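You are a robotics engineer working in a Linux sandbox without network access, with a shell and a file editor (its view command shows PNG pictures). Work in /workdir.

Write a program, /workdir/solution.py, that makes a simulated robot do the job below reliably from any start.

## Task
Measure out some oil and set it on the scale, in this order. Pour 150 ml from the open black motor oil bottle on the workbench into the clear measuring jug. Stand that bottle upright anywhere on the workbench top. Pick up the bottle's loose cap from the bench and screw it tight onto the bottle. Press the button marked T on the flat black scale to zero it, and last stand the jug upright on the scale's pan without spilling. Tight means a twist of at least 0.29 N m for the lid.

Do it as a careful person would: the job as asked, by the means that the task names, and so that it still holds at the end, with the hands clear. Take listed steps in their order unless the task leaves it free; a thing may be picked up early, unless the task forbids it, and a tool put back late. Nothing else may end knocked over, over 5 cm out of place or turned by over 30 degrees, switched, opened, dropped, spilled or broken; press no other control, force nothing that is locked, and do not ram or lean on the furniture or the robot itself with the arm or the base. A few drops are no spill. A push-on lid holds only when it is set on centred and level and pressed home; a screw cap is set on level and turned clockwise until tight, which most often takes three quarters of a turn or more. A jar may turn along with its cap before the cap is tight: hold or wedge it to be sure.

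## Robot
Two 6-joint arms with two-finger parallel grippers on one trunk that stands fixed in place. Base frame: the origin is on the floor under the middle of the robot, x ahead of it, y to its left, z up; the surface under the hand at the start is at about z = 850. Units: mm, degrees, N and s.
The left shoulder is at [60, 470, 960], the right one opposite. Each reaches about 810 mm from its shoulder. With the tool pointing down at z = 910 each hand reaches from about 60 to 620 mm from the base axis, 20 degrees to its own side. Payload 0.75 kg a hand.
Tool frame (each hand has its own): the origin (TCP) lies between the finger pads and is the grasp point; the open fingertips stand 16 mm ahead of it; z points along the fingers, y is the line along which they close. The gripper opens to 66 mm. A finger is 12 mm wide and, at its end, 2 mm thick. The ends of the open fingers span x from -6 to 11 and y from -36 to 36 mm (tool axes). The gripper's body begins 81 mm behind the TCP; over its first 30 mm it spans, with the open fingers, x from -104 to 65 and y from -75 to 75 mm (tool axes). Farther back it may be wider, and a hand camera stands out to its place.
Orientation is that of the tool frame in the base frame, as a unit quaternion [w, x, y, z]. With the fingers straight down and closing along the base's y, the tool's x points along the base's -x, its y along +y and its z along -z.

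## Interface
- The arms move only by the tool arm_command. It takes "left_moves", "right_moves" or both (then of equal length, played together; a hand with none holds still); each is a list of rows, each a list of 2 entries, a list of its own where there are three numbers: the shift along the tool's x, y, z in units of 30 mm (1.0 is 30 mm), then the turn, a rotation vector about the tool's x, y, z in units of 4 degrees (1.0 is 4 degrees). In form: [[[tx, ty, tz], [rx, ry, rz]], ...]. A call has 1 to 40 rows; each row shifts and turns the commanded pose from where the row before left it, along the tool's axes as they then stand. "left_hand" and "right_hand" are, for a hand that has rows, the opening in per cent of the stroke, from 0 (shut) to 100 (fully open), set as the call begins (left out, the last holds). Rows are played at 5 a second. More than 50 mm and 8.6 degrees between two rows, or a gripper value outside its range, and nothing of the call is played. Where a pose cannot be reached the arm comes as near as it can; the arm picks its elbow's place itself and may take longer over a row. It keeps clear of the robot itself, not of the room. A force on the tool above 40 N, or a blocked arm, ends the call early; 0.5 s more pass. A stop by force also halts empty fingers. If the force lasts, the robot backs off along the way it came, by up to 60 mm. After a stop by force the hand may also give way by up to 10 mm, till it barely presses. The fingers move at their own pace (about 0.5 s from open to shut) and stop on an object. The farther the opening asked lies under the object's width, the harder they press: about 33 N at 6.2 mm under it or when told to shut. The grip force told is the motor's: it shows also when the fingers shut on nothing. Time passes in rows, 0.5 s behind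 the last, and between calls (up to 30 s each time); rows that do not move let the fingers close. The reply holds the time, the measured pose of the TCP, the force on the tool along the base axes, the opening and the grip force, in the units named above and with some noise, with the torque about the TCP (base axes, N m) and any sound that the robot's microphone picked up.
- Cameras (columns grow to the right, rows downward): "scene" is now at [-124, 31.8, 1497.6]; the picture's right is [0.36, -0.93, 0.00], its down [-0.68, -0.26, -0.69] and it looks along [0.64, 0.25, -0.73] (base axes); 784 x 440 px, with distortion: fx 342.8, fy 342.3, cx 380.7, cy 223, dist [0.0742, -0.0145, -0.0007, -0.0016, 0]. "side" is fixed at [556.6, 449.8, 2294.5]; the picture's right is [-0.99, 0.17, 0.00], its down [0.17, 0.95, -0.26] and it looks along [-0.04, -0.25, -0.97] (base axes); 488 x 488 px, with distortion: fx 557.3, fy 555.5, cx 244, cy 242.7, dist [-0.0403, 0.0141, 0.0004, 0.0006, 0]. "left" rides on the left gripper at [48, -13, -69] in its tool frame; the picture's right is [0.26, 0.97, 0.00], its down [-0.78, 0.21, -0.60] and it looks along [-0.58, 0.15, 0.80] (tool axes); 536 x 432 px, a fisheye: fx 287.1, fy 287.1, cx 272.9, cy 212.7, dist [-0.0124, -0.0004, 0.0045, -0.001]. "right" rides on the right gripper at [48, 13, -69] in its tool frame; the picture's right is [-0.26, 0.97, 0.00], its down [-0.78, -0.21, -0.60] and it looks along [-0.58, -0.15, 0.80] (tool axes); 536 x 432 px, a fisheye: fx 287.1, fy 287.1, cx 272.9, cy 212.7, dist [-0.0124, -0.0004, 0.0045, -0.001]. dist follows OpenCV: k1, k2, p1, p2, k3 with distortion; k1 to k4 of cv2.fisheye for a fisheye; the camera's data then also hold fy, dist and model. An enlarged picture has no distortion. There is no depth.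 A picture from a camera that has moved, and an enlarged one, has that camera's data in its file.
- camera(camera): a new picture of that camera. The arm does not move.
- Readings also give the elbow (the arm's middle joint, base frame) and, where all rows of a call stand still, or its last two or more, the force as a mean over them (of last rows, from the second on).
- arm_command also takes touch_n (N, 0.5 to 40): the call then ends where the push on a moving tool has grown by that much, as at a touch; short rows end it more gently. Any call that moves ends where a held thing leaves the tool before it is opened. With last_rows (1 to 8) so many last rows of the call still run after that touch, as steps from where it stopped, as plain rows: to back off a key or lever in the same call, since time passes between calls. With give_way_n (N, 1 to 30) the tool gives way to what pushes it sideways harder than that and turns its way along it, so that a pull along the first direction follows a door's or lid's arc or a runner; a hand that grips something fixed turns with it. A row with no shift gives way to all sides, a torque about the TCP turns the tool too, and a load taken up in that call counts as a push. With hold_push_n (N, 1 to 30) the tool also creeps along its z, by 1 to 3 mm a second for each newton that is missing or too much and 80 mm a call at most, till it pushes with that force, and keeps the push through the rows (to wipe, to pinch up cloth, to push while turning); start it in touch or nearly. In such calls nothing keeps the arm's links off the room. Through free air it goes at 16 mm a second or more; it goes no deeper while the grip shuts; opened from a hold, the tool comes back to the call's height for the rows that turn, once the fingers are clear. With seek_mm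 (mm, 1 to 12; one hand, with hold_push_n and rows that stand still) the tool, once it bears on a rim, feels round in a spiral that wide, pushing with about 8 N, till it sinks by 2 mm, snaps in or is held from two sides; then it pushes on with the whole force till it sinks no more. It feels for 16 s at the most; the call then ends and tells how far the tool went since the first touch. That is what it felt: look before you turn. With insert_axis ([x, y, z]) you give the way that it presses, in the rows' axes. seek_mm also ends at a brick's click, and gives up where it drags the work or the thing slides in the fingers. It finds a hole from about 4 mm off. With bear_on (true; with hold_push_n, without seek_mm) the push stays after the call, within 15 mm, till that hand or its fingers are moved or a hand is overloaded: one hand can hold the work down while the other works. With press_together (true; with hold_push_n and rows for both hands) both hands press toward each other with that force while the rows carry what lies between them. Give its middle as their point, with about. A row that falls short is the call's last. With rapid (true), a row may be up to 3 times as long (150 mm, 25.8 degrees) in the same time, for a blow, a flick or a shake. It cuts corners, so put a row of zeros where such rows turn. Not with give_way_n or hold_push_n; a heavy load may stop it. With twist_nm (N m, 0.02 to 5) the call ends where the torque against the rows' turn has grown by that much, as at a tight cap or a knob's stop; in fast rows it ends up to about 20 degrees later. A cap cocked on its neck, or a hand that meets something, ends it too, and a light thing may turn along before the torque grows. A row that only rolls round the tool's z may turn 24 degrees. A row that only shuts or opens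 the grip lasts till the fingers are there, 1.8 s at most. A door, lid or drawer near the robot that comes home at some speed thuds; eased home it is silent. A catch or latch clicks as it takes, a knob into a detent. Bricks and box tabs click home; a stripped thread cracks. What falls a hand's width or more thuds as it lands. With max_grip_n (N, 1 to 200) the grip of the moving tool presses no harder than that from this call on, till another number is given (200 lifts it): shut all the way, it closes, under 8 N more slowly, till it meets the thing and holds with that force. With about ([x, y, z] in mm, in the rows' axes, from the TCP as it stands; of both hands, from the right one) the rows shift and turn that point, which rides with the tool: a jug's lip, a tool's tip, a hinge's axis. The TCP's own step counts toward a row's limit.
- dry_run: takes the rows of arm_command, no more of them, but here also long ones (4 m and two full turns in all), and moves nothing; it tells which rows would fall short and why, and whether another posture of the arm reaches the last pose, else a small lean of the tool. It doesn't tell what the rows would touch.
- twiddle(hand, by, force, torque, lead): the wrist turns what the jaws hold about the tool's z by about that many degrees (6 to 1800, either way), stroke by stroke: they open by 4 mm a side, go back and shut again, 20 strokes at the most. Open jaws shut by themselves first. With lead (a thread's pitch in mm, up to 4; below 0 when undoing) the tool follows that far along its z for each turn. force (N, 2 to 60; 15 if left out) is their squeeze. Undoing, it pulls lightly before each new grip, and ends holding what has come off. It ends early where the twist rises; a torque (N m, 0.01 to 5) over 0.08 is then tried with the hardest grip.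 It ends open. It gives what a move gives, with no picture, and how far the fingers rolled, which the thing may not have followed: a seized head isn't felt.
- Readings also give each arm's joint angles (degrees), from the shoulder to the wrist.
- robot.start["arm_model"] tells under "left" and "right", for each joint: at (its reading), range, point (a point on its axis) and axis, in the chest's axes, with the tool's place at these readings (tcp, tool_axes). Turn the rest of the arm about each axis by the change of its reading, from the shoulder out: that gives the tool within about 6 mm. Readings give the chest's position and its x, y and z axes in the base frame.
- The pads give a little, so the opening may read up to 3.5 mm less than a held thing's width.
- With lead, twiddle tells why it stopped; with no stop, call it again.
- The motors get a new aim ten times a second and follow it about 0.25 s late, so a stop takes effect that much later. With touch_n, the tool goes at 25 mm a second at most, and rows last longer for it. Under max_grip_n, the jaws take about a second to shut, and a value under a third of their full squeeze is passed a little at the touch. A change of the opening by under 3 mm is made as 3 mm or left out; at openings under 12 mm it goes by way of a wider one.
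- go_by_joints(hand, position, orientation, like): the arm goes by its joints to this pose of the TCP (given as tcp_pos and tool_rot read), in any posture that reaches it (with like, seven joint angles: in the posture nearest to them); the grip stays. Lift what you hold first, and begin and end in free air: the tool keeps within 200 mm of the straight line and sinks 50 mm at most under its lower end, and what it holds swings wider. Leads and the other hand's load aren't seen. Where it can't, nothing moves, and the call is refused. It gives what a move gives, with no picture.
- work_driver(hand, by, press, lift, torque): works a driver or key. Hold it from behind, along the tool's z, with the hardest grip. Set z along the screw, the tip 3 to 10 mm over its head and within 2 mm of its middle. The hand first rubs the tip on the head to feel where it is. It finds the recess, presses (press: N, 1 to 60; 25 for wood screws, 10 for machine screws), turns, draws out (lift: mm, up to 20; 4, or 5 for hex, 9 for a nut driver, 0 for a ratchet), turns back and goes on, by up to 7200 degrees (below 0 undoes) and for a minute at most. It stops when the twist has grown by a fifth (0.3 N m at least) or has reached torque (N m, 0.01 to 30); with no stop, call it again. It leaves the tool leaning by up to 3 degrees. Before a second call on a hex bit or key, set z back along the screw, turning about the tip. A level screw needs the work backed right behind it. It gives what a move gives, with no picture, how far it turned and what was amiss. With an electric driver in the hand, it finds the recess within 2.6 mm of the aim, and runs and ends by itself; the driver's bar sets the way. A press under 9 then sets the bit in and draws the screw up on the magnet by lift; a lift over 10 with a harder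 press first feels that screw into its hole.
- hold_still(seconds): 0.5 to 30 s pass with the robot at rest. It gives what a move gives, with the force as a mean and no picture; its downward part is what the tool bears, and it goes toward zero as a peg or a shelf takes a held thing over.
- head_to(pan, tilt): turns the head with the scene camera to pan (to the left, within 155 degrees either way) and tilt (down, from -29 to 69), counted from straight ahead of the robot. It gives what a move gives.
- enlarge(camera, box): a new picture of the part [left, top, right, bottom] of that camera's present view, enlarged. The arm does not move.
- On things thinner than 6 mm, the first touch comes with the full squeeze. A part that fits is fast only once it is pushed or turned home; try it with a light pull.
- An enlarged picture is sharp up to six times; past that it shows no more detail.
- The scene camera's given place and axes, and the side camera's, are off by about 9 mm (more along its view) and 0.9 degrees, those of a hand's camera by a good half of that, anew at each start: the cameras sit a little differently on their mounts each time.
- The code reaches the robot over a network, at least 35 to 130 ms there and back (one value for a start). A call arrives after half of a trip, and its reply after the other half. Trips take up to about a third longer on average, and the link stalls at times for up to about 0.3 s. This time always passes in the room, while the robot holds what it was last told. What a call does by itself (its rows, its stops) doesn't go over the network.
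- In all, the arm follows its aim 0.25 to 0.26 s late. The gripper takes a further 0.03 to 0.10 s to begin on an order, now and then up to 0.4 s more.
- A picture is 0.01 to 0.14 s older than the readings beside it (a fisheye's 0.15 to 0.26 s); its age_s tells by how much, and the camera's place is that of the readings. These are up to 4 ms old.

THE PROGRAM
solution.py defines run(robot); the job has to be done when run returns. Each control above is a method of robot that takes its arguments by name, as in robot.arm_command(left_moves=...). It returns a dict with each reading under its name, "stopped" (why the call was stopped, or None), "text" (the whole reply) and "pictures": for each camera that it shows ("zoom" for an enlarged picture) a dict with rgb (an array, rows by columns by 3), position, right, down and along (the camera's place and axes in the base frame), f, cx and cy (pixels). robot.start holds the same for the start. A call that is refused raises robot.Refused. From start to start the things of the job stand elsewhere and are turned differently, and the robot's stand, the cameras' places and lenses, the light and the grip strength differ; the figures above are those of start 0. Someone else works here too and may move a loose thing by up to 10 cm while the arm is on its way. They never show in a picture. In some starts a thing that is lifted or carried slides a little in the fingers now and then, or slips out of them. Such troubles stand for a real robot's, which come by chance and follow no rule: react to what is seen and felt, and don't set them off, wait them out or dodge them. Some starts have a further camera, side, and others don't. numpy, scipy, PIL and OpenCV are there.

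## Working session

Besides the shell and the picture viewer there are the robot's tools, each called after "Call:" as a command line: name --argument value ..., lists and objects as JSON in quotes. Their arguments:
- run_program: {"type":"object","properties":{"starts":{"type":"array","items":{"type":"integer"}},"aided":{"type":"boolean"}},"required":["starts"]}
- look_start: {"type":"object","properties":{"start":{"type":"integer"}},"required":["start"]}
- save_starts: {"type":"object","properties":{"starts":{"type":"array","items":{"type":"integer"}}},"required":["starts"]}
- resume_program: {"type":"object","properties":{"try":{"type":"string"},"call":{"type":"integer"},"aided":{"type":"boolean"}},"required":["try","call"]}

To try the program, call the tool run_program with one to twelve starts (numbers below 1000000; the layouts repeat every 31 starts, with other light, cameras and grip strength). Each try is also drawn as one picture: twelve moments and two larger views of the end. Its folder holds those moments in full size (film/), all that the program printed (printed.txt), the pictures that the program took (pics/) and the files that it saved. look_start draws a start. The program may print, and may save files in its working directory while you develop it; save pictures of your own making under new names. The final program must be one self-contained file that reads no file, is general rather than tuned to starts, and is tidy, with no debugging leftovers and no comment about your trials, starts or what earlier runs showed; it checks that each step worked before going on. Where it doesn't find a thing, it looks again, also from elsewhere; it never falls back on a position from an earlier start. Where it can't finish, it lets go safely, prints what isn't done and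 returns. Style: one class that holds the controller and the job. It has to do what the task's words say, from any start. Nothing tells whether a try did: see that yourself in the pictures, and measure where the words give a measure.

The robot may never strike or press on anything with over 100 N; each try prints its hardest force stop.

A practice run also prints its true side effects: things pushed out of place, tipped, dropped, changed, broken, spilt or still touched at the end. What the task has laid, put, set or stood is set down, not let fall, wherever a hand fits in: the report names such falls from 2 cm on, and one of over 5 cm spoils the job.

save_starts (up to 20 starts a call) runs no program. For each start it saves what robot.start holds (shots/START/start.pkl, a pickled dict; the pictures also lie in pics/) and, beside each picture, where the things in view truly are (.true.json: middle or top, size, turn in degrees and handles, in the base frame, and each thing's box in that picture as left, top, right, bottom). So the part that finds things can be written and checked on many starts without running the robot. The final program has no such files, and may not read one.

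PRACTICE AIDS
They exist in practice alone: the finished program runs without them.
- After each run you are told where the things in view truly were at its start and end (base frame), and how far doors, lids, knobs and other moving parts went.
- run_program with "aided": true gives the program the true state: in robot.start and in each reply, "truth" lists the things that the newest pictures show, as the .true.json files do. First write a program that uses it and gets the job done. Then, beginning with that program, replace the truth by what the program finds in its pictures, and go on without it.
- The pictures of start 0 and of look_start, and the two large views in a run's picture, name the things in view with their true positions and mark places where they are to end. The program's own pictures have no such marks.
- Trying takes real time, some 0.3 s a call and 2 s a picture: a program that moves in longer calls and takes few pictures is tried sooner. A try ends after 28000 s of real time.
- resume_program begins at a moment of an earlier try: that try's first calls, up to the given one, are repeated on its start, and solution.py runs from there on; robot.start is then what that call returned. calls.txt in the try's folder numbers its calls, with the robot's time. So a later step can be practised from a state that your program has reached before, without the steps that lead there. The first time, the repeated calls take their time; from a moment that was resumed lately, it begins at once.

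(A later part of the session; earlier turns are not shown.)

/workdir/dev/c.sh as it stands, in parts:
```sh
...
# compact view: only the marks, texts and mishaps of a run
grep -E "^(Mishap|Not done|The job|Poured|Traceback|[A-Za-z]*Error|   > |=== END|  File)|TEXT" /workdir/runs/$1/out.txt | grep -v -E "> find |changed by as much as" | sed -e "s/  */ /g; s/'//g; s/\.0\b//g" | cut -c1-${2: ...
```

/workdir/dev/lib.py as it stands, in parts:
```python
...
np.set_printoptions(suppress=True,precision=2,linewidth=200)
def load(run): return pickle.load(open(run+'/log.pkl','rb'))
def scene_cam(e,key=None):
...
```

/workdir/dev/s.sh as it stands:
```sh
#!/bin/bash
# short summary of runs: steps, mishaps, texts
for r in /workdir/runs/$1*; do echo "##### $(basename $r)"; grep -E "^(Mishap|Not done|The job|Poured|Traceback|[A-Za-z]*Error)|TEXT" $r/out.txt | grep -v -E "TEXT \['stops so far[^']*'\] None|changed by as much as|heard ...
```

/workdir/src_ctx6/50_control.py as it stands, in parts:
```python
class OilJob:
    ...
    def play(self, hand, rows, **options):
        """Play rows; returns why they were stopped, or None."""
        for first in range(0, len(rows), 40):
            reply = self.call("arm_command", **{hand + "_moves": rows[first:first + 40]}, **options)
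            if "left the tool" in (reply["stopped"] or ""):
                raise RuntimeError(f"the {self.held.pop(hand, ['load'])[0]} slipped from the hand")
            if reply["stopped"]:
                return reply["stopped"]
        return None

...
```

Call:
run_program --starts '[124,125,126,142,143,147]' --aided true

```text
start 124: the program ran to its end; ended at 590 s after 481 calls; force stops 0; side effects: none; picture: runs/031_start124/film.png
truly, at the start (base frame, mm): motor oil bottle middle [473.0, 503.0, 961.0], turned -159.0 degrees; measuring jug middle [404.0, 122.0, 922.0], turned 29.0 degrees; workbench top top [780.0, -220.0, 850.0], turned -90.0 degrees; parts scale tare button middle [314.0, -145.0, 869.0], slid to -0.0 (shut 0.0, open 2.0); parts scale pan top [418.0, -90.0, 868.0], turned -90.0 degrees; lid middle [350.0, 270.0, 861.0], turned -90.0 degrees; plastic tag middle [581.0, -319.0, 851.0], turned -90.0 degrees; terminal clamp bolt middle [631.0, -438.0, 861.0], turned to -0.0 degrees (shut 0.0, open 720.0); battery terminal clamp middle [632.0, -458.0, 859.0], turned -98.0 degrees; red box flap middle [627.0, -440.0, 851.0], turned -90.0 degrees
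truly, at the end (base frame, mm): motor oil bottle middle [347.0, 135.0, 961.0], turned -114.0 degrees; measuring jug middle [436.0, -79.0, 940.0], turned 24.0 degrees; workbench top top [780.0, -220.0, 850.0], turned -90.0 degrees; parts scale tare button middle [314.0, -145.0, 869.0], slid to -0.0 (shut 0.0, open 2.0); parts scale pan top [418.0, -90.0, 868.0], turned -90.0 degrees; vice jaw middle [270.0, 660.0, 920.0], slid to 0.0 (shut 0.0, open 80.0); vice screw bar middle [195.0, 660.0, 896.0], turned to 0.0 degrees (shut 0.0, open 200.0)
truly, parts that move: parts scale tare button slides from 0 (shut) to 2 (open) mm: -0 at the start, -0 to 2 on the way, -0 at the end; terminal clamp bolt turns from 0 (shut) to 720 (open) degrees: -0 at the start, -0 to -0 on the way, -0 at the end; vice jaw slides from 0 (shut) to 80 (open) mm: 0 at the start, 0 to 0 on the way, 0 at the end; vice screw bar turns from 0 (shut) to 200 (open) degrees: 0 at the start, 0 to 0 on the way, 0 at the end; black card end turns from 0 (shut) to 150 (open) degrees: 0 at the start, 0 to 0 on the way, 0 at the end; purple battery pack release button slides from 0 (shut) to 3 (open) mm: -0 at the start, -0 to -0 on the way, -0 at the end; black card end turns from 0 (shut) to 150 (open) degrees: 0 at the start, 0 to 0 on the way, 0 at the end; black card end turns from 0 (shut) to 150 (open) degrees: 0 at the start, 0 to 0 on the way, 0 at the end

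start 125: the program ran to its end; ended at 484 s after 400 calls; force stops 0; side effects: none; picture: runs/031_start125/film.png
truly, at the start (base frame, mm): motor oil bottle middle [354.0, 557.0, 961.0], turned 116.0 degrees; measuring jug middle [341.0, 149.0, 922.0], turned -15.0 degrees; workbench top top [730.0, -170.0, 850.0], turned -90.0 degrees; parts scale tare button middle [264.0, -95.0, 869.0], slid to -0.0 (shut 0.0, open 2.0); parts scale pan top [368.0, -40.0, 868.0], turned -90.0 degrees; lid middle [300.0, 320.0, 861.0], turned -90.0 degrees; spare purple pack release button middle [553.0, -652.0, 892.0], slid to -0.0 (shut 0.0, open 3.0); battery terminal clamp middle [582.0, -408.0, 859.0], turned -98.0 degrees; terminal clamp bolt middle [581.0, -388.0, 861.0], turned to -0.0 degrees (shut 0.0, open 720.0); red box flap middle [577.0, -390.0, 851.0], turned -90.0 degrees; round cream release button middle [624.0, -386.0, 900.0], slid to -0.0 (shut 0.0, open 4.0); plastic tag middle [531.0, -269.0, 851.0], turned -90.0 degrees; spare purple pack middle [600.0, -645.0, 875.0], turned -82.0 degrees
truly, at the end (base frame, mm): motor oil bottle middle [269.0, 137.0, 961.0], turned -95.0 degrees; measuring jug middle [374.0, -55.0, 940.0], turned -63.0 degrees; workbench top top [730.0, -170.0, 850.0], turned -90.0 degrees; parts scale tare button middle [264.0, -95.0, 869.0], slid to -0.0 (shut 0.0, open 2.0); parts scale pan top [368.0, -40.0, 868.0], turned -90.0 degrees; vice jaw middle [220.0, 710.0, 920.0], slid to 0.0 (shut 0.0, open 80.0); vice screw bar middle [145.0, 710.0, 896.0], turned to 0.0 degrees (shut 0.0, open 200.0); spare purple pack release button middle [553.0, -652.0, 892.0], slid to -0.0 (shut 0.0, open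 3.0); spare cover bolt middle [530.0, 590.0, 863.0], turned -90.0 degrees
truly, parts that move: parts scale tare button slides from 0 (shut) to 2 (open) mm: -0 at the start, -0 to 2 on the way, -0 at the end; spare purple pack release button slides from 0 (shut) to 3 (open) mm: -0 at the start, -0 to -0 on the way, -0 at the end; terminal clamp bolt turns from 0 (shut) to 720 (open) degrees: -0 at the start, -0 to -0 on the way, -0 at the end; round cream release button slides from 0 (shut) to 4 (open) mm: -0 at the start, -0 to -0 on the way, -0 at the end; vice jaw slides from 0 (shut) to 80 (open) mm: 0 at the start, 0 to 0 on the way, 0 at the end; vice screw bar turns from 0 (shut) to 200 (open) degrees: 0 at the start, 0 to 0 on the way, 0 at the end; purple battery pack release button slides from 0 (shut) to 3 (open) mm: -0 at the start, -0 to -0 on the way, -0 at the end; black card end turns from 0 (shut) to 150 (open) degrees: 0 at the start, 0 to 0 on the way, 0 at the end

start 126: the program ran to its end; ended at 438 s after 374 calls; force stops 0; side effects: none; picture: runs/031_start126/film.png
truly, at the start (base frame, mm): motor oil bottle middle [444.0, 449.0, 961.0], turned -121.0 degrees; measuring jug middle [386.0, 110.0, 922.0], turned 81.0 degrees; workbench top top [780.0, -220.0, 850.0], turned -90.0 degrees; parts scale tare button middle [314.0, -145.0, 869.0], slid to -0.0 (shut 0.0, open 2.0); parts scale pan top [418.0, -90.0, 868.0], turned -90.0 degrees; lid middle [350.0, 270.0, 861.0], turned -90.0 degrees; plastic tag middle [581.0, -319.0, 851.0], turned -90.0 degrees; terminal clamp bolt middle [631.0, -438.0, 861.0], turned to -0.0 degrees (shut 0.0, open 720.0); battery terminal clamp middle [632.0, -458.0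, 859.0], turned -98.0 degrees; red box flap middle [627.0, -440.0, 851.0], turned -90.0 degrees
truly, at the end (base frame, mm): motor oil bottle middle [342.0, 236.0, 961.0], turned -140.0 degrees; measuring jug middle [386.0, 110.0, 922.0], turned 81.0 degrees; workbench top top [780.0, -220.0, 850.0], turned -90.0 degrees; parts scale tare button middle [314.0, -145.0, 869.0], slid to -0.0 (shut 0.0, open 2.0); parts scale pan top [418.0, -90.0, 868.0], turned -90.0 degrees; vice jaw middle [270.0, 660.0, 920.0], slid to 0.0 (shut 0.0, open 80.0); vice screw bar middle [195.0, 660.0, 896.0], turned to 0.0 degrees (shut 0.0, open 200.0); lid middle [342.0, 236.0, 1066.0], turned -43.0 degrees
truly, parts that move: parts scale tare button slides from 0 (shut) to 2 (open) mm: -0 at the start, -0 to -0 on the way, -0 at the end; terminal clamp bolt turns from 0 (shut) to 720 (open) degrees: -0 at the start, -0 to -0 on the way, -0 at the end; vice jaw slides from 0 (shut) to 80 (open) mm: 0 at the start, 0 to 0 on the way, 0 at the end; vice screw bar turns from 0 (shut) to 200 (open) degrees: 0 at the start, 0 to 0 on the way, 0 at the end; purple battery pack release button slides from 0 (shut) to 3 (open) mm: -0 at the start, -0 to -0 on the way, -0 at the end; black card end turns from 0 (shut) to 150 (open) degrees: 0 at the start, 0 to 0 on the way, 0 at the end; black card end turns from 0 (shut) to 150 (open) degrees: 0 at the start, 0 to 0 on the way, 0 at the end; black card end turns from 0 (shut) to 150 (open) degrees: 0 at the start, 0 to 0 on the way, 0 at the end

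start 142: the program ran to its end; ended at 599 s after 485 calls; force stops 0; side effects: none; picture: runs/031_start142/film.png
truly, at the start (base frame, mm): motor oil bottle middle [473.0, 304.0, 961.0], turned 29.0 degrees; measuring jug middle [364.0, 68.0, 922.0], turned -160.0 degrees; workbench top top [780.0, -270.0, 850.0], turned -90.0 degrees; parts scale tare button middle [314.0, -195.0, 869.0], slid to -0.0 (shut 0.0, open 2.0); parts scale pan top [418.0, -140.0, 868.0], turned -90.0 degrees; lid middle [350.0, 220.0, 861.0], turned -90.0 degrees; plastic tag middle [581.0, -369.0, 851.0], turned -90.0 degrees; terminal clamp bolt middle [631.0, -488.0, 861.0], turned to -0.0 degrees (shut 0.0, open 720.0); battery terminal clamp middle [632.0, -508.0, 859.0], turned -98.0 degrees; red box flap middle [627.0, -490.0, 851.0], turned -90.0 degrees
truly, at the end (base frame, mm): motor oil bottle middle [354.0, 178.0, 961.0], turned 52.0 degrees; measuring jug middle [406.0, -137.0, 940.0], turned -167.0 degrees; workbench top top [780.0, -270.0, 850.0], turned -90.0 degrees; parts scale tare button middle [314.0, -195.0, 869.0], slid to -0.0 (shut 0.0, open 2.0); parts scale pan top [418.0, -140.0, 868.0], turned -90.0 degrees; vice jaw middle [270.0, 610.0, 920.0], slid to 0.0 (shut 0.0, open 80.0); vice screw bar middle [195.0, 610.0, 896.0], turned to 0.0 degrees (shut 0.0, open 200.0)
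truly, parts that move: parts scale tare button slides from 0 (shut) to 2 (open) mm: -0 at the start, -0 to 1.6 on the way, -0 at the end; terminal clamp bolt turns from 0 (shut) to 720 (open) degrees: -0 at the start, -0 to -0 on the way, -0 at the end; vice jaw slides from 0 (shut) to 80 (open) mm: 0 at the start, 0 to 0 on the way, 0 at the end; vice screw bar turns from 0 (shut) to 200 (open) degrees: 0 at the start, 0 to 0 on the way, 0 at the end; purple battery pack release button slides from 0 (shut) to 3 (open) mm: -0 at the start, -0 to -0 on the way, -0 at the end; black card end turns from 0 (shut) to 150 (open) degrees: 0 at the start, 0 to 0 on the way, 0 at the end; black card end turns from 0 (shut) to 150 (open) degrees: 0 at the start, 0 to 0 on the way, 0 at the end; black card end turns from 0 (shut) to 150 (open) degrees: 0 at the start, 0 to 0 on the way, 0 at the end

start 143: the program ran to its end; ended at 393 s after 334 calls; force stops 0; side effects: none; picture: runs/031_start143/film.png
truly, at the start (base frame, mm): motor oil bottle middle [445.0, 293.0, 961.0], turned -165.0 degrees; measuring jug middle [440.0, -67.0, 922.0], turned 177.0 degrees; workbench top top [880.0, -420.0, 850.0], turned -90.0 degrees; parts scale tare button middle [414.0, -345.0, 869.0], slid to -0.0 (shut 0.0, open 2.0); parts scale pan top [518.0, -290.0, 868.0], turned -90.0 degrees; vice jaw middle [370.0, 460.0, 920.0], slid to 0.0 (shut 0.0, open 80.0); vice screw bar middle [295.0, 460.0, 896.0], turned to 0.0 degrees (shut 0.0, open 200.0); parts scale middle [500.0, -290.0, 859.0], turned -90.0 degrees
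truly, at the end (base frame, mm): motor oil bottle middle [444.0, 201.0, 961.0], turned -133.0 degrees; measuring jug middle [440.0, -67.0, 922.0], turned 177.0 degrees; parts scale tare button middle [414.0, -345.0, 869.0], slid to -0.0 (shut 0.0, open 2.0); parts scale pan top [518.0, -290.0, 868.0], turned -90.0 degrees; vice jaw middle [370.0, 460.0, 920.0], slid to 0.0 (shut 0.0, open 80.0); vice screw bar middle [295.0, 460.0, 896.0], turned to 0.0 degrees (shut 0.0, open 200.0)
truly, parts that move: parts scale tare button slides from 0 (shut) to 2 (open) mm: -0 at the start, -0 to -0 on the way, -0 at the end; vice jaw slides from 0 (shut) to 80 (open) mm: 0 at the start, 0 to 0 on the way, 0 at the end; vice screw bar turns from 0 (shut) to 200 (open) degrees: 0 at the start, 0 to 0 on the way, 0 at the end; black card end turns from 0 (shut) to 150 (open) degrees: 0 at the start, 0 to 0 on the way, 0 at the end; purple battery pack release button slides from 0 (shut) to 3 (open) mm: -0 at the start, -0 to -0 on the way, -0 at the end; terminal clamp bolt turns from 0 (shut) to 720 (open) degrees: -0 at the start, -0 to -0 on the way, -0 at the end; round cream release button slides from 0 (shut) to 4 (open) mm: -0 at the start, -0 to -0 on the way, -0 at the end; black card end turns from 0 (shut) to 150 (open) degrees: 0 at the start, 0 to 0 on the way, 0 at the end

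start 147: the program ran to its end; ended at 586 s after 478 calls; force stops 3, the hardest at 40 N; side effects: none; picture: runs/031_start147/film.png
truly, at the start (base frame, mm): motor oil bottle middle [465.0, 349.0, 961.0], turned 136.0 degrees; measuring jug middle [459.0, 16.0, 922.0], turned 65.0 degrees; parts scale tare button middle [414.0, -245.0, 869.0], slid to -0.0 (shut 0.0, open 2.0); parts scale pan top [518.0, -190.0, 868.0], turned -90.0 degrees; lid middle [450.0, 170.0, 861.0], turned -90.0 degrees
truly, at the end (base frame, mm): motor oil bottle middle [440.0, 211.0, 961.0], turned 48.0 degrees; measuring jug middle [529.0, -177.0, 940.0], turned 46.0 degrees; workbench top top [880.0, -320.0, 850.0], turned -90.0 degrees; parts scale tare button middle [414.0, -245.0, 869.0], slid to -0.0 (shut 0.0, open 2.0); parts scale pan top [518.0, -190.0, 868.0], turned -90.0 degrees; vice jaw middle [370.0, 560.0, 920.0], slid to 0.0 (shut 0.0, open 80.0); vice screw bar middle [295.0, 560.0, 896.0], turned to 0.0 degrees (shut 0.0, open 200.0)
truly, parts that move: parts scale tare button slides from 0 (shut) to 2 (open) mm: -0 at the start, -0 to 2 on the way, -0 at the end; vice jaw slides from 0 (shut) to 80 (open) mm: 0 at the start, 0 to 0 on the way, 0 at the end; vice screw bar turns from 0 (shut) to 200 (open) degrees: 0 at the start, 0 to 0 on the way, 0 at the end; purple battery pack release button slides from 0 (shut) to 3 (open) mm: -0 at the start, -0 to -0 on the way, -0 at the end; terminal clamp bolt turns from 0 (shut) to 720 (open) degrees: -0 at the start, -0 to -0 on the way, -0 at the end; round cream release button slides from 0 (shut) to 4 (open) mm: -0 at the start, -0 to -0 on the way, -0 at the end; black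 card end turns from 0 (shut) to 150 (open) degrees: 0 at the start, 0 to 0 on the way, 0 at the end; black card end turns from 0 (shut) to 150 (open) degrees: 0 at the start, 0 to 0 on the way, 0 at the end
```

```bash
cd /workdir && dev/s.sh 031 200
```

```text
##### 031_start124
Poured about 160 ml.
Mishap: the cap did not go over the neck.
#403   TEXT ['stopped in row 16 (left hand): the torque grew by the amount asked; the commanded pose is now the measured one'] stopped in row 16 (left hand): the torque grew by the amount asked; the c
The job is done.
##### 031_start125
Poured about 151 ml.
#328   TEXT ['stopped in row 16 (left hand): the torque grew by the amount asked; the commanded pose is now the measured one'] stopped in row 16 (left hand): the torque grew by the amount asked; the c
The job is done.
##### 031_start126
Poured about 157 ml.
Mishap: the bottle is no longer where it was.
Not done: screw the cap on, zero the scale, stand the jug on the scale.
##### 031_start142
Poured about 175 ml.
Mishap: the cap did not go over the neck.
#405   TEXT ['stopped in row 16 (left hand): the torque grew by the amount asked; the commanded pose is now the measured one'] stopped in row 16 (left hand): the torque grew by the amount asked; the c
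The job is done.
##### 031_start143
Poured about 159 ml.
Mishap: it found no way there; nothing moved.
Not done: screw the cap on, zero the scale, stand the jug on the scale.
##### 031_start147
Poured about 143 ml.
Mishap: the cap did not go over the neck.
#305   TEXT ['stopped in row 30 (left hand): the force on the tool passed its limit at 40 N (the readings are from after the stop); the commanded pose is now the measured one'] stopped in row 30 (left
Mishap: the cap sat askew on the neck.
#318   TEXT ['stopped in row 6 (left hand): the force on the tool passed its limit at 40 N (the readings are from after the stop); the commanded pose is now the measured one'] stopped in row 6 (left h
#319   TEXT ['stopped in row 9 (left hand): the force on the tool passed its limit at 40 N (the readings are from after the stop); the commanded pose is now the measured one'] stopped in row 9 (left h
#400   TEXT ['stopped in row 5 (left hand): the torque grew by the amount asked; the commanded pose is now the measured one'] stopped in row 5 (left hand): the torque grew by the amount asked; the com
The job is done.
```

```bash
cd /workdir && for r in runs/031*; do echo $r; grep "> read_jug" $r/out.txt | sed -e 's/.*t=\([0-9.]*\) tilt=\([0-9.]*\) V=\([0-9.]*\)/\1:\2:\3/' | tr '\n' ' '; echo; done
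```

```text
runs/031_start124
194.5:52.73:0.0 197.6:65.94:0.0 198.5:68.23:0.0 199.4:70.57:0.0 200.4:72.78:0.0 201.3:74.98:0.0 202.3:77.08:0.0 203.2:79.28:0.0 204.2:81.75:0.0 205.2:83.97:0.0 206.1:86.06:0.0 207.0:88.17:0.0 208.0:90.38:7.2 208.9:90.96:26.6 209.9:91.46:43.9 210.8:91.52:68.5 211.7:91.48:80.8 212.7:91.48:94.8 213.6:91.48:105.1 214.6:91.51:110.3 215.5:91.53:123.6 216.4:91.53:124.3 217.3:91.53:131.8 218.3:91.56:138.5 219.2:91.43:141.5 220.1:91.43:143.8 221.1:91.35:149.8 225.8:79.03:159.5 
runs/031_start125
185.2:52.60:0.0 188.0:65.98:0.0 188.9:67.88:0.0 189.8:70.55:0.0 190.7:72.48:0.0 191.6:74.77:0.0 192.5:76.97:0.0 193.4:79.57:0.0 194.4:81.38:0.0 195.4:83.69:0.0 196.2:85.86:0.0 197.3:88.26:0.0 198.2:90.59:7.9 199.0:91.10:33.1 199.9:91.25:61.9 200.8:91.23:77.9 201.6:91.27:96.2 202.5:91.27:105.8 203.4:91.23:114.0 204.2:91.20:122.1 205.1:90.94:125.1 206.0:90.91:130.3 206.8:90.63:133.3 207.7:90.63:141.5 212.3:78.66:150.5 
runs/031_start126
192.8:52.47:0.0 195.7:66.03:0.0 196.9:68.42:0.0 197.8:70.78:0.0 198.6:72.86:0.0 199.6:75.42:0.0 200.5:77.49:0.0 201.4:79.85:0.0 202.3:81.90:0.0 203.3:84.42:0.0 204.2:86.80:3.2 205.0:87.13:19.0 205.9:87.08:41.0 206.8:87.08:52.5 207.9:87.90:69.2 208.8:87.84:78.7 209.7:87.80:93.3 210.6:87.80:94.8 211.5:88.49:106.6 212.4:88.61:124.3 213.3:88.38:132.5 214.1:87.99:138.5 215.0:87.60:138.5 215.9:87.66:138.5 216.8:87.66:142.3 217.7:87.66:146.8 222.3:75.62:156.5 
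runs/031_start142
189.3:53.06:0.0 192.1:66.11:0.0 193.0:68.12:0.0 194.0:70.67:0.0 194.9:72.75:0.0 195.9:75.11:0.0 196.8:77.51:0.0 197.8:79.51:0.0 198.7:81.67:0.0 199.8:83.91:0.0 200.8:86.20:0.0 201.7:88.34:0.1 202.6:90.39:351.0 207.3:78.14:54.0 209.2:91.11:58.3 210.2:92.11:80.1 211.1:92.33:114.0 215.9:80.57:140.8 217.8:92.14:168.6 222.8:80.15:174.7 
runs/031_start143
197.1:51.01:0.0 200.6:66.22:0.0 201.6:68.55:0.0 202.9:71.12:0.0 203.9:72.99:0.0 204.9:75.49:0.0 205.9:77.50:0.0 207.1:79.73:0.0 208.2:82.23:0.0 209.3:84.09:0.0 210.4:86.55:1.2 211.5:87.99:13.7 212.5:88.57:39.5 213.5:88.53:59.0 214.6:88.49:73.5 215.6:88.55:87.4 216.6:88.55:95.5 217.7:89.21:110.3 218.8:89.17:121.4 219.8:88.73:130.3 220.8:88.65:133.3 221.8:88.65:139.3 222.9:87.99:140.0 223.9:88.09:140.8 224.9:88.09:142.3 225.9:88.60:143.8 227.0:88.60:145.3 228.0:88.63:150.5 233.0:77.31:158.8 
runs/031_start147
188.4:52.58:0.0 191.2:66.14:0.0 192.1:68.32:0.0 193.0:70.83:0.0 193.9:72.73:0.0 194.8:75.11:0.0 195.7:77.28:0.0 196.6:79.30:0.0 197.4:81.51:0.0 198.4:84.01:0.0 199.2:86.04:0.0 200.1:88.45:0.0 201.0:91.08:373.7 205.7:78.76:41.7 207.5:91.69:46.7 208.4:92.58:72.8 209.3:92.72:94.8 210.2:92.62:114.7 211.1:92.04:131.8 215.8:79.96:143.0 
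```

```bash
cd /workdir && cat > dev/disp.py <<'E'
import sys,glob,pickle,numpy as np,cv2
ims=[]
for r in sorted(glob.glob('/workdir/runs/'+sys.argv[1]+'*')):
    log=pickle.load(open(r+'/log.pkl','rb'))
    e=[l for l in log if l[1]=='display']
    if not e: continue
    im=e[-1][3]['zoom']['rgb'].copy()
    h,w=im.shape[:2]
    im=im[h//2-90:h//2+90,w//2-150:w//2+150].copy()
    cv2.putText(im,r.split('start')[-1],(4,18),0,0.6,(255,255,0),2); ims.append(im)
while len(ims)%4: ims.append(ims[0]*0)
cv2.imwrite('/workdir/tmp_disp.png',np.vstack([np.hstack(ims[i:i+4]) for i in range(0,len(ims),4)])[...,::-1])
E
python3 dev/disp.py 031
```

```text
(no output)
```

View /workdir/tmp_disp.png

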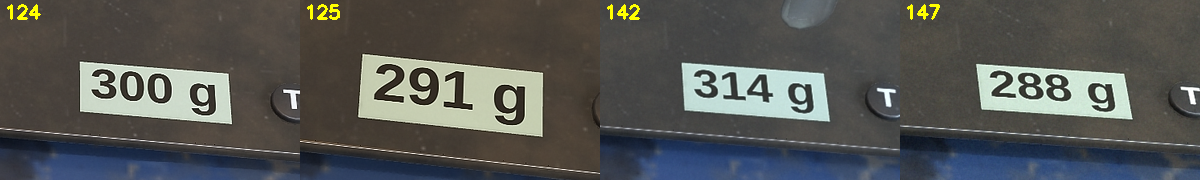

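```bash
cd /workdir && for s in 124 142 147; do echo "#### $s"; awk '/=== STEP tighten_cap/{f=1} f' runs/031_start$s/out.txt | awk '/~ part/{g=1} g{print} /Mishap/{exit}' | sed -e "s/arm_command //; s/  */ /g; s/'//g" | cut -c1-150 | head -32; done
```

```text
#### 124
 ~ part [ 454. 362. 1102.] 0.71
 ~ part [470.9 349.6 850.1] 0.71
 ~ part [472.4 349.1 849.8] 0.58
 ~ part [472.7 354.4 850.1] 0.50
 ~ part [468.1 354.6 850. ] 0.48
 ~ part [467.1 348.5 849.8] 0.55
 ~ part [468.8 347.8 849.9] 0.50
 ~ part [472.7 347.3 849.5] 0.63
#235 t=278.9 l n=5 p=[ 471.4 352.8 1104.3] q=[ 15.9 16.2 59.5 -0.4 106. 158.9] F=[-18.2, 5.6, -10.1] M=[0.15, 0.33, -0.01] o=37.4 g=32.8
#236 t=279.8 l n=1 p=[ 470.9 348. 1106.5] q=[ 16.5 16.3 58.9 -0.4 106.2 159.1] F=[-18.8, 6.2, -13.1] M=[-0.06, -0.39, -0.03] o=37.4 g=32.8
#237 t=280.8 l n=2 p=[ 470.7 348. 1097.4] q=[ 16.5 16.3 60.7 -0.4 105. 159.1] F=[21.1, -6.4, 10.0] M=[0.01, 0.37, -0.04] o=37.4 g=32.7
#238 t=282.4 l n=5 p=[ 468.8 349.2 1091.7] q=[ 16.5 14.5 64.4 -0.5 101.9 159.1] F=[20.1, -6.4, 14.7] M=[0.07, 0.27, 0.0] o=37.4 g=32.7
#239 t=283.5 l n=2 p=[ 471.6 350.3 1094.6] q=[ 16.1 16.3 61.3 -0.3 104.5 158.8] F=[-19.7, 4.0, -11.9] M=[-0.04, -0.36, 0.05] o=37.4 g=33.2
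#240 t=284.3 l n=1 p=[ 472.9 350.1 1096.8] q=[ 16. 16.7 60.2 -0.2 105.3 158.7] F=[-19.9, 5.8, -14.1] M=[0.02, -0.36, 0.02] o=37.4 g=32.6
#241 t=285.8 l n=4 p=[ 471.4 350. 1092.7] q=[ 16.3 14.9 63.6 -0.6 102.1 158.6] F=[18.0, -4.6, 14.8] M=[0.09, 0.42, -0.01] o=37.4 g=32.3
#242 t=286.6 l n=1 p=[ 467.6 350.4 1096. ] q=[ 16.3 15.1 62.7 -0.4 104. 158.7] F=[-18.6, 5.9, -12.7] M=[-0.06, -0.32, -0.07] o=37.4 g=33.0
#243 t=287.4 l n=1 p=[ 469.5 347.9 1096. ] q=[ 16.5 15.9 61.5 -0.2 104.6 158.8] F=[-18.4, 6.2, -13.3] M=[-0.01, -0.39, -0.02] o=37.4 g=33.2
#244 t=288.2 l n=1 p=[ 468.4 348.2 1096. ] q=[ 16.5 16. 61.4 -0.2 105. 159.1] F=[10.2, -3.6, 3.0] M=[-0.22, -0.36, -0.04] o=37.4 g=32.4
#245 t=289.0 l n=1 p=[ 468.9 348.5 1097.9] q=[ 16.4 15.8 61.4 -0.3 104.7 159.1] F=[11.7, -4.2, 3.2] M=[-0.01, 0.4, 0.01] o=37.4 g=32.8
#246 t=290.6 l n=5 p=[ 467.5 349.3 1091.5] q=[ 16.4 14.1 65. -0.4 101.6 159.1] F=[19.2, -6.8, 13.2] M=[0.08, 0.33, 0.03] o=37.4 g=33.1
#247 t=291.6 l n=2 p=[ 470.4 352. 1095.1] q=[ 16. 16.3 61.2 -0.4 105.1 158.7] F=[-20.8, 3.8, -12.3] M=[-0.1, -0.36, 0.08] o=37.4 g=32.9
#248 t=292.4 l n=1 p=[ 471.5 351.9 1097.9] q=[ 16. 16. 61. -0.4 104.7 158.7] F=[0.3, 0.4, -6.2] M=[0.09, 0.24, 0.0] o=37.4 g=32.7
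#249 t=293.2 l n=1 p=[ 470.6 350.4 1097.3] q=[ 16.2 15.9 61.3 -0.5 104.6 158.7] F=[21.0, -5.3, 10.2] M=[-0.06, 0.22, -0.01] o=37.4 g=33.0
#250 t=294.9 l n=5 p=[ 469.3 350.5 1091.4] q=[ 16.3 14.7 64.2 -0.5 102.1 158.7] F=[18.5, -5.1, 14.5] M=[0.07, 0.27, 0.01] o=37.4 g=32.4
#251 t=295.9 l n=2 p=[ 470.2 348.7 1097. ] q=[ 16.3 16. 61.2 -0.1 104.6 159.2] F=[-20.0, 6.8, -12.5] M=[-0.02, -0.37, 0.0] o=37.4 g=33.1
#252 t=297.3 l n=4 p=[ 470.2 348.1 1092.4] q=[ 16.5 15.1 63.4 -0.4 102.6 159.2] F=[20.3, -4.8, 14.6] M=[0.11, 0.38, 0.03] o=37.4 g=33.2
Mishap: the cap did not go over the neck.
#### 142
 ~ part [ 432.1 343.7 1103.2] 0.65
 ~ part [451. 330.1 849.5] 0.60
 ~ part [451.5 330.3 849.7] 0.66
 ~ part [451.9 332.7 849.8] 0.62
 ~ part [448.2 334. 849.7] 0.53
 ~ part [447.4 330.5 849.8] 0.51
 ~ part [449.4 328.9 849.6] 0.51
 ~ part [451.3 330. 849.6] 0.66
#228 t=280.6 l n=5 p=[ 451. 331.2 1106.6] q=[ 18.1 12.2 64.5 3.5 102.7 157.5] F=[-16.5, 6.0, -9.7] M=[0.04, 0.34, -0.08] o=38.5 g=19.7
#229 t=281.5 l n=1 p=[ 451.8 330.3 1105. ] q=[ 18.3 12.8 63.9 3.2 103.1 157.6] F=[-12.8, 5.1, -8.6] M=[-0.03, -0.31, 0.02] o=38.5 g=20.2
#230 t=282.5 l n=2 p=[ 452.2 331.8 1092.3] q=[ 18.1 12.4 67. 3.2 100.7 157.6] F=[20.8, -8.1, 10.0] M=[0.17, 0.33, -0.02] o=38.5 g=19.8
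#231 t=283.3 l n=1 p=[ 451.5 331.3 1095.8] q=[ 18.1 12.3 66.4 3.5 101.2 157.6] F=[1.3, 0.2, -9.2] M=[-0.07, -0.36, 0.04] o=38.5 g=20.0
#232 t=284.9 l n=5 p=[ 450.9 332. 1089.9] q=[ 18.1 11.1 69.3 3.5 98.5 157.4] F=[18.4, -5.9, 13.3] M=[0.21, 0.34, 0.03] o=38.5 g=20.1
#233 t=286.0 l n=2 p=[ 451.1 333.5 1096.8] q=[ 17.9 12. 66.7 3.5 101.1 157.4] F=[-17.9, 5.9, -11.4] M=[-0.06, -0.33, 0.07] o=38.5 g=19.8
#234 t=286.9 l n=1 p=[ 454.2 332.5 1095. ] q=[ 17.9 12.8 65.8 3.4 101.4 157.2] F=[-17.3, 6.4, -12.0] M=[-0.17, -0.29, 0.02] o=38.5 g=20.4
#235 t=287.6 l n=1 p=[ 454. 330.9 1092.6] q=[ 18.1 12.9 66.3 3.4 101. 157.4] F=[19.7, -4.9, 8.8] M=[0.1, 0.31, -0.05] o=38.5 g=19.5
#236 t=288.4 l n=1 p=[ 453.8 330.9 1092.5] q=[ 18.1 12.8 66.3 3.4 101. 157.4] F=[12.7, -3.0, 0.9] M=[-0.13, -0.35, -0.03] o=38.5 g=19.9
#237 t=289.2 l n=1 p=[ 452.6 332.3 1097.5] q=[ 17.8 12.1 66.4 3.8 101. 157.5] F=[16.0, -6.6, 4.7] M=[0.08, -0.07, -0.03] o=38.5 g=19.5
#238 t=290.1 l n=1 p=[ 451.8 331.2 1097.9] q=[ 18.1 12.1 66.4 3.5 101. 157.7] F=[-14.7, 6.0, -11.1] M=[-0.11, -0.19, -0.03] o=38.5 g=20.3
#239 t=291.7 l n=5 p=[ 453.4 331.9 1089.3] q=[ 17.9 12. 68.2 3.7 99.2 157.3] F=[10.6, -4.0, 18.4] M=[0.12, 0.27, 0.04] o=38.5 g=20.5
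#240 t=292.7 l n=2 p=[ 450.2 333.2 1091.2] q=[ 17.9 12. 67.8 3.5 100.5 157.4] F=[-0.3, 1.1, -8.1] M=[-0.16, -0.3, -0.01] o=38.5 g=19.6
#241 t=293.5 l n=1 p=[ 449.5 330.8 1094.6] q=[ 18.4 11.9 67.3 3.3 100.8 157.5] F=[2.7, -0.4, -7.2] M=[-0.19, -0.27, 0.02] o=38.5 g=19.8
#242 t=294.9 l n=4 p=[ 449.5 330.3 1089. ] q=[ 18.2 10.8 69.9 3.7 98.2 157.7] F=[18.4, -7.4, 12.6] M=[0.2, 0.29, -0.02] o=38.5 g=19.9
#243 t=295.9 l n=2 p=[ 450.1 333.5 1097.2] q=[ 17.9 11.9 66.8 3.4 101.3 157.6] F=[-17.8, 4.7, -11.2] M=[-0.16, -0.3, 0.06] o=38.5 g=20.0
#244 t=296.7 l n=1 p=[ 451.8 333.5 1095.1] q=[ 17.7 12. 67.1 3.7 100.7 157.4] F=[1.8, -1.5, 5.6] M=[0.14, 0.21, 0.02] o=38.5 g=20.3
#245 t=298.1 l n=4 p=[ 451.2 333.6 1089.5] q=[ 17.7 11.1 69.4 3.7 98.5 157.4] F=[17.1, -4.3, 16.1] M=[0.02, 0.36, -0.05] o=38.5 g=19.5
#246 t=299.1 l n=2 p=[ 448.5 330.4 1096.7] q=[ 18.4 11.7 67.2 3.3 101. 157.6] F=[-17.1, 5.5, -11.1] M=[-0.19, -0.26, -0.02] o=38.5 g=19.9
#247 t=299.9 l n=1 p=[ 451.3 329.3 1094.5] q=[ 18.4 12.5 66.5 3.4 101.1 157.5] F=[-17.6, 5.3, -11.4] M=[0.01, -0.23, 0.08] o=38.5 g=20.1
#248 t=301.5 l n=4 p=[ 451.5 329.9 1089.3] q=[ 18.3 11.4 69. 3.6 98.5 157.5] F=[18.8, -7.0, 14.7] M=[0.17, 0.37, -0.03] o=38.5 g=19.8
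Mishap: the cap did not go over the neck.
#### 147
 ~ part [ 449.4 315.2 1102.3] 0.77
 ~ part [466.3 301.3 849.9] 0.53
 ~ part [467.6 302.5 850.9] 0.84
 ~ part [467.6 307.1 850. ] 0.59
 ~ part [463.4 305. 850.2] 0.56
 ~ part [463.8 301.6 849.4] 0.58
 ~ part [464.3 299.5 849.9] 0.49
 ~ part [466.5 299.7 850.1] 0.54
#226 t=276.6 l n=5 p=[ 468.1 305.9 1103.7] q=[ 21.5 19.5 54.6 -0.9 109.8 162.1] F=[-16.9, 8.2, -10.6] M=[0.05, 0.18, -0.05] o=38.0 g=21.0
#227 t=277.4 l n=1 p=[ 467.1 303. 1103.9] q=[ 21.9 19.9 54. -1. 110.4 162.5] F=[-17.3, 8.7, -10.9] M=[-0.23, -0.27, -0.09] o=38.0 g=21.1
#228 t=278.4 l n=2 p=[ 468.1 302.4 1095.3] q=[ 21.9 19.7 56. -1. 108.7 162.5] F=[20.9, -9.9, 11.1] M=[0.01, 0.31, 0.03] o=38.0 g=21.0
#229 t=279.2 l n=1 p=[ 466.4 304.4 1096.5] q=[ 21.8 18.6 57.5 -1. 107.7 162.4] F=[20.5, -8.4, 10.1] M=[0.2, 0.27, 0.06] o=38.0 g=21.3
#230 t=280.0 l n=1 p=[ 466.7 304.6 1096. ] q=[ 21.7 18.7 57.4 -1. 107.8 161.9] F=[-16.9, 6.0, -10.0] M=[0.0, -0.28, 0.04] o=38.0 g=20.5
#231 t=281.6 l n=5 p=[ 468. 304. 1088.2] q=[ 21.7 18.6 59.1 -0.9 106.2 162.2] F=[14.8, -6.3, 8.6] M=[0.23, 0.24, 0.01] o=38.0 g=20.8
#232 t=282.6 l n=2 p=[ 467.4 304.8 1095. ] q=[ 21.6 18.9 57.3 -0.9 107.7 162.3] F=[-17.9, 6.5, -11.9] M=[0.01, -0.33, 0.0] o=38.0 g=21.5
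#233 t=283.4 l n=1 p=[ 469.5 304.5 1094.7] q=[ 21.6 19.6 56.3 -1. 108.3 162.2] F=[-18.2, 7.5, -11.3] M=[-0.24, -0.27, -0.05] o=38.0 g=21.3
#234 t=284.8 l n=4 p=[ 469.6 304.2 1089. ] q=[ 21.7 18.5 59. -1. 105.7 162.1] F=[20.6, -6.2, 13.9] M=[0.04, 0.4, 0.0] o=38.0 g=20.5
#235 t=285.8 l n=2 p=[ 465. 303.7 1090.2] q=[ 22. 18.6 58.6 -1.1 107.3 162.3] F=[-17.6, 7.2, -12.2] M=[-0.1, -0.25, -0.05] o=38.0 g=20.4
#236 t=286.6 l n=1 p=[ 466.5 303. 1092.3] q=[ 22. 19.2 57.4 -1.1 108. 162.3] F=[-18.6, 7.4, -11.8] M=[-0.06, -0.26, -0.02] o=38.0 g=21.2
#237 t=287.4 l n=1 p=[ 467.7 302.5 1089.1] q=[ 21.9 19.1 58.1 -0.9 107.1 162.4] F=[20.7, -9.1, 11.2] M=[0.25, 0.24, 0.01] o=38.0 g=20.5
#238 t=288.1 l n=1 p=[ 466.2 303.5 1093.6] q=[ 21.8 18.8 57.6 -0.7 107.7 162.4] F=[-0.3, -0.1, -8.3] M=[-0.1, -0.29, -0.05] o=38.0 g=20.7
#239 t=288.9 l n=1 p=[ 466. 304.5 1097. ] q=[ 21.8 18.8 57. -0.9 108.3 162.4] F=[-2.7, 0.7, -8.7] M=[-0.21, -0.23, -0.01] o=38.0 g=20.8
#240 t=289.7 l n=1 p=[ 466.2 304.6 1094.2] q=[ 21.8 18.5 58.1 -0.9 107.3 162.4] F=[21.3, -7.6, 9.7] M=[0.01, 0.34, -0.04] o=38.0 g=21.0
#241 t=291.1 l n=4 p=[ 466.1 304.6 1088.6] q=[ 21.8 17.6 60.5 -1. 105.1 162.2] F=[15.6, -4.7, 8.1] M=[-0.22, -0.06, -0.11] o=38.0 g=20.9
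#242 t=292.1 l n=2 p=[ 467.6 305.5 1090.3] q=[ 21.6 19.2 57.7 -1.1 107.8 162. ] F=[-19.3, 5.8, -11.3] M=[-0.02, -0.31, 0.08] o=38.0 g=20.7
#243 t=292.9 l n=1 p=[ 467.8 305.7 1096.5] q=[ 21.5 19.3 56.3 -0.9 108.7 161.9] F=[-2.3, 0.3, -8.5] M=[-0.1, -0.3, 0.01] o=38.0 g=21.0
#244 t=294.5 l n=5 p=[ 467.2 305.8 1089.4] q=[ 21.5 17.3 60.8 -0.9 104.6 162.4] F=[18.9, -7.3, 13.6] M=[0.18, 0.26, 0.04] o=38.0 g=21.1
#245 t=295.6 l n=2 p=[ 466.1 303.1 1095.1] q=[ 22.1 18.8 57.4 -1.2 107.8 162.4] F=[-17.9, 8.2, -12.5] M=[-0.18, -0.27, -0.07] o=38.0 g=20.5
#246 t=296.4 l n=1 p=[ 467.3 302. 1095.1] q=[ 22.1 19.2 56.7 -1.1 108.1 162.4] F=[-19.4, 6.5, -11.4] M=[0.0, -0.31, 0.04] o=38.0 g=20.8
#247 t=297.8 l n=4 p=[ 467.4 301.9 1089. ] q=[ 21.8 18.4 59.2 -0.4 105.9 162.5] F=[18.2, -8.8, 13.6] M=[0.23, 0.26, 0.02] o=38.0 g=20.4
Mishap: the cap did not go over the neck.
```

```bash
cd /workdir && for s in 124 142 147 125; do echo "#### $s"; awk '/=== STEP tighten_cap/{f=1} f' runs/031_start$s/out.txt | awk -v s=$s '/Mishap: the cap did/||s==125{m=1} m&&/~ part/{g=1} g{print} g&&/twist_nm/{exit}' | sed -e "s/arm_command //; s/  */ /g; s/'//g" | cut -c1-150 | awk '!/~ part/||n++<3' | head -24; done
```

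```text
#### 124
 ~ part [ 452.5 364.2 1102.7] 0.67
 ~ part [470.8 349.9 850.4] 0.80
 ~ part [472.1 349.3 850.2] 0.56
#295 t=356.0 l n=5 p=[ 471.2 351.4 1103.4] q=[ 16.1 16.2 59.6 -0.6 105.8 158.8] F=[-18.5, 6.6, -10.4] M=[0.22, 0.33, 0.0] o=38.2 g=32.1
#296 t=356.8 l n=1 p=[ 471.4 350.1 1104.2] q=[ 16.2 16.7 58.7 -0.3 106.6 158.9] F=[-19.4, 6.9, -14.2] M=[0.0, -0.37, 0.04] o=38.2 g=32.1
#297 t=358.0 l n=2 p=[ 472.3 347.4 1093.3] q=[ 16.4 16.6 61.1 0. 104.5 159. ] F=[21.9, -6.1, 10.4] M=[0.11, 0.37, -0.04] o=38.2 g=32.3
#298 t=358.8 l n=1 p=[ 470.6 348.8 1094.5] q=[ 16.4 15.8 62. -0.3 103.9 159. ] F=[21.9, -6.0, 11.1] M=[-0.02, 0.38, -0.03] o=38.2 g=32.3
#299 t=360.2 l n=4 p=[ 471.3 349. 1084.6] q=[ 16.4 15.4 64.5 -0.4 101.7 159. ] F=[20.7, -5.7, 9.4] M=[0.03, 0.39, -0.01] o=38.2 g=31.9
#300 t=361.6 l n=4 p=[ 470.6 349.3 1074.2] q=[ 16.3 15.1 67. -0.5 99.8 158.5] F=[17.7, -6.4, 12.1] M=[0.11, 0.34, -0.03] o=38.2 g=33.2
#301 t=370.6 l n=36 {twist_nm: 0.15, hold_push_n: 10} p=[ 467.8 350.2 1071.1] q=[ 16.2 12.2 71.7 -0.1 95.2 -20.9] F=[0.9, -0.3, 15.6] M=[-0.43, -0.06,
#### 142
 ~ part [ 433.3 344. 1100. ] 0.65
 ~ part [450.3 331.5 850. ] 0.55
 ~ part [451.1 330.3 849.6] 0.55
#296 t=361.2 l n=5 p=[ 450.5 335.7 1105.9] q=[ 17.5 12.1 64.7 3.6 103. 157.4] F=[-15.9, 5.5, -9.4] M=[0.05, 0.36, -0.06] o=38.5 g=20.3
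#297 t=362.1 l n=1 p=[ 452. 333.9 1104.6] q=[ 17.7 12.6 64.3 3.6 102.9 157.6] F=[-16.6, 6.1, -10.0] M=[0.1, 0.37, -0.06] o=38.5 g=20.0
#298 t=363.1 l n=2 p=[ 452.6 333.5 1092.5] q=[ 17.9 12.4 66.9 3.3 100.9 158. ] F=[20.9, -6.7, 9.8] M=[0.03, 0.35, -0.06] o=38.5 g=20.0
#299 t=363.9 l n=1 p=[ 451.6 334.4 1095.9] q=[ 17.7 12.1 66.7 3.6 101.1 157.5] F=[1.0, -0.7, -8.4] M=[-0.03, -0.35, 0.06] o=38.5 g=19.5
#300 t=365.3 l n=4 p=[ 451.9 334.4 1090.5] q=[ 17.7 10.9 69.5 3.6 98.2 157.4] F=[17.7, -6.0, 12.9] M=[0.01, 0.27, -0.02] o=38.5 g=19.4
#301 t=366.1 l n=1 p=[ 451.3 334.3 1097.5] q=[ 17.7 11.9 66.6 3.6 101.2 157.5] F=[-18.0, 4.3, -10.8] M=[-0.01, -0.29, 0.02] o=38.5 g=20.2
#302 t=366.9 l n=1 p=[ 453.6 334. 1096.6] q=[ 17.6 12.6 65.9 3.6 101.4 157.5] F=[-17.9, 4.7, -11.3] M=[-0.2, -0.36, 0.04] o=38.5 g=19.9
#303 t=368.5 l n=5 p=[ 454.2 334.8 1090.4] q=[ 17.6 11.5 68.6 3.3 98.7 157.7] F=[19.4, -6.4, 15.7] M=[0.06, 0.4, -0.03] o=38.5 g=20.2
#304 t=369.5 l n=2 p=[ 449.7 335.9 1094.6] q=[ 17.6 11.5 67.8 3.4 100.6 157.6] F=[-16.8, 5.6, -10.6] M=[-0.03, -0.38, 0.06] o=38.5 g=20.5
#305 t=370.3 l n=1 p=[ 449.4 334.8 1096.1] q=[ 17.7 11.6 67.4 3.6 100.9 157.5] F=[-16.9, 6.4, -11.6] M=[-0.03, -0.33, 0.05] o=38.5 g=20.2
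#306 t=371.9 l n=5 p=[ 450.5 333.3 1083.5] q=[ 17.9 11.6 69.9 3.5 98.7 157.5] F=[15.8, -4.3, 8.0] M=[0.02, 0.37, -0.06] o=38.5 g=20.0
#307 t=373.1 l n=3 p=[ 451.3 333.7 1074.6] q=[ 17.6 11.1 72.3 3.9 96.3 157.4] F=[15.4, -5.9, 13.3] M=[0.06, 0.57, -0.07] o=38.5 g=19.8
#308 t=382.9 l n=36 {twist_nm: 0.15, hold_push_n: 10} p=[ 451.5 334.7 1069.7] q=[ 17.7 8.6 76.6 3.6 91.3 -22.1] F=[12.9, -3.6, 28.9] M=[0.07, 0.12, 0.
#### 147
 ~ part [ 451.1 314.5 1097.6] 0.73
 ~ part [467.2 299.4 849.6] 0.58
 ~ part [467.6 302.5 851.1] 0.85
#299 t=365.4 l n=4 p=[ 467.5 305.6 1109.1] q=[ 21.6 20. 52.7 -0.9 111.5 162.1] F=[-19.4, 8.0, -12.0] M=[-0.24, -0.23, -0.06] o=37.8 g=20.6
#300 t=366.4 l n=1 p=[ 467.2 302.6 1107.1] q=[ 22. 19.7 53.7 -1.1 110.3 162.4] F=[21.5, -9.2, 9.8] M=[0.14, 0.27, 0.0] o=37.8 g=20.7
#301 t=367.4 l n=2 p=[ 466.3 302.9 1098.6] q=[ 22. 18.9 56.5 -1.1 108.5 162.4] F=[19.7, -9.2, 11.1] M=[0.25, 0.23, 0.07] o=37.8 g=20.6
#302 t=368.1 l n=1 p=[ 466.6 304.3 1098.2] q=[ 21.7 19. 56.5 -0.9 108.5 162.2] F=[-17.3, 6.1, -11.5] M=[-0.06, -0.31, 0.02] o=37.8 g=20.3
#303 t=369.5 l n=4 p=[ 468.4 304.8 1086.3] q=[ 21.6 18.8 59. -0.8 106.3 162.1] F=[17.0, -7.7, 9.2] M=[0.16, 0.27, 0.02] o=37.8 g=20.9
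#304 t=370.9 l n=4 p=[ 466.1 305.1 1077.1] q=[ 21.7 17.5 62.8 -0.9 103.5 162.1] F=[18.3, -6.5, 12.9] M=[0.18, 0.46, 0.0] o=37.8 g=21.2
#305 t=380.6 l n=36 {twist_nm: 0.15, hold_push_n: 10} p=[ 463.8 304. 1075.1] q=[21.8 13.5 69.2 -0.6 96.7 21.9] F=[-0.8, 0.8, -0.3] M=[-0.1, -0.07, -0.
#### 125
 ~ part [ 407.8 269.8 1101.6] 0.70
 ~ part [419.6 255.1 850.4] 0.71
 ~ part [421.6 253.9 849.7] 0.54
#229 t=264.7 l n=4 p=[ 418.6 256.6 1105. ] q=[ 29.4 12. 65.1 3.6 101.2 159.2] F=[-15.1, 10.2, -9.9] M=[0.27, 0.3, -0.02] o=38.2 g=32.6
#230 t=265.7 l n=2 p=[ 419.2 255.5 1095.3] q=[ 29.4 12.1 66.9 3.6 99.9 158.9] F=[18.0, -9.4, 10.4] M=[0.12, 0.39, -0.04] o=38.2 g=32.4
#231 t=267.1 l n=4 p=[ 418. 255.5 1084.8] q=[ 29.6 11. 70.4 3.4 96.7 158.7] F=[18.8, -9.0, 8.5] M=[0.09, 0.38, -0.03] o=38.2 g=33.4
#232 t=268.4 l n=4 p=[ 417.9 255.5 1075.4] q=[ 29.6 10.7 72.6 3.5 94.9 158.9] F=[14.9, -9.3, 14.0] M=[0.47, 0.43, -0.06] o=38.2 g=32.8
#233 t=277.8 l n=36 {twist_nm: 0.15, hold_push_n: 10} p=[ 415.3 254.1 1072.8] q=[ 29.7 8.2 76.6 3.8 90.5 -20.8] F=[-0.6, -0.9, 14.8] M=[-0.14, 0.26, 0
```

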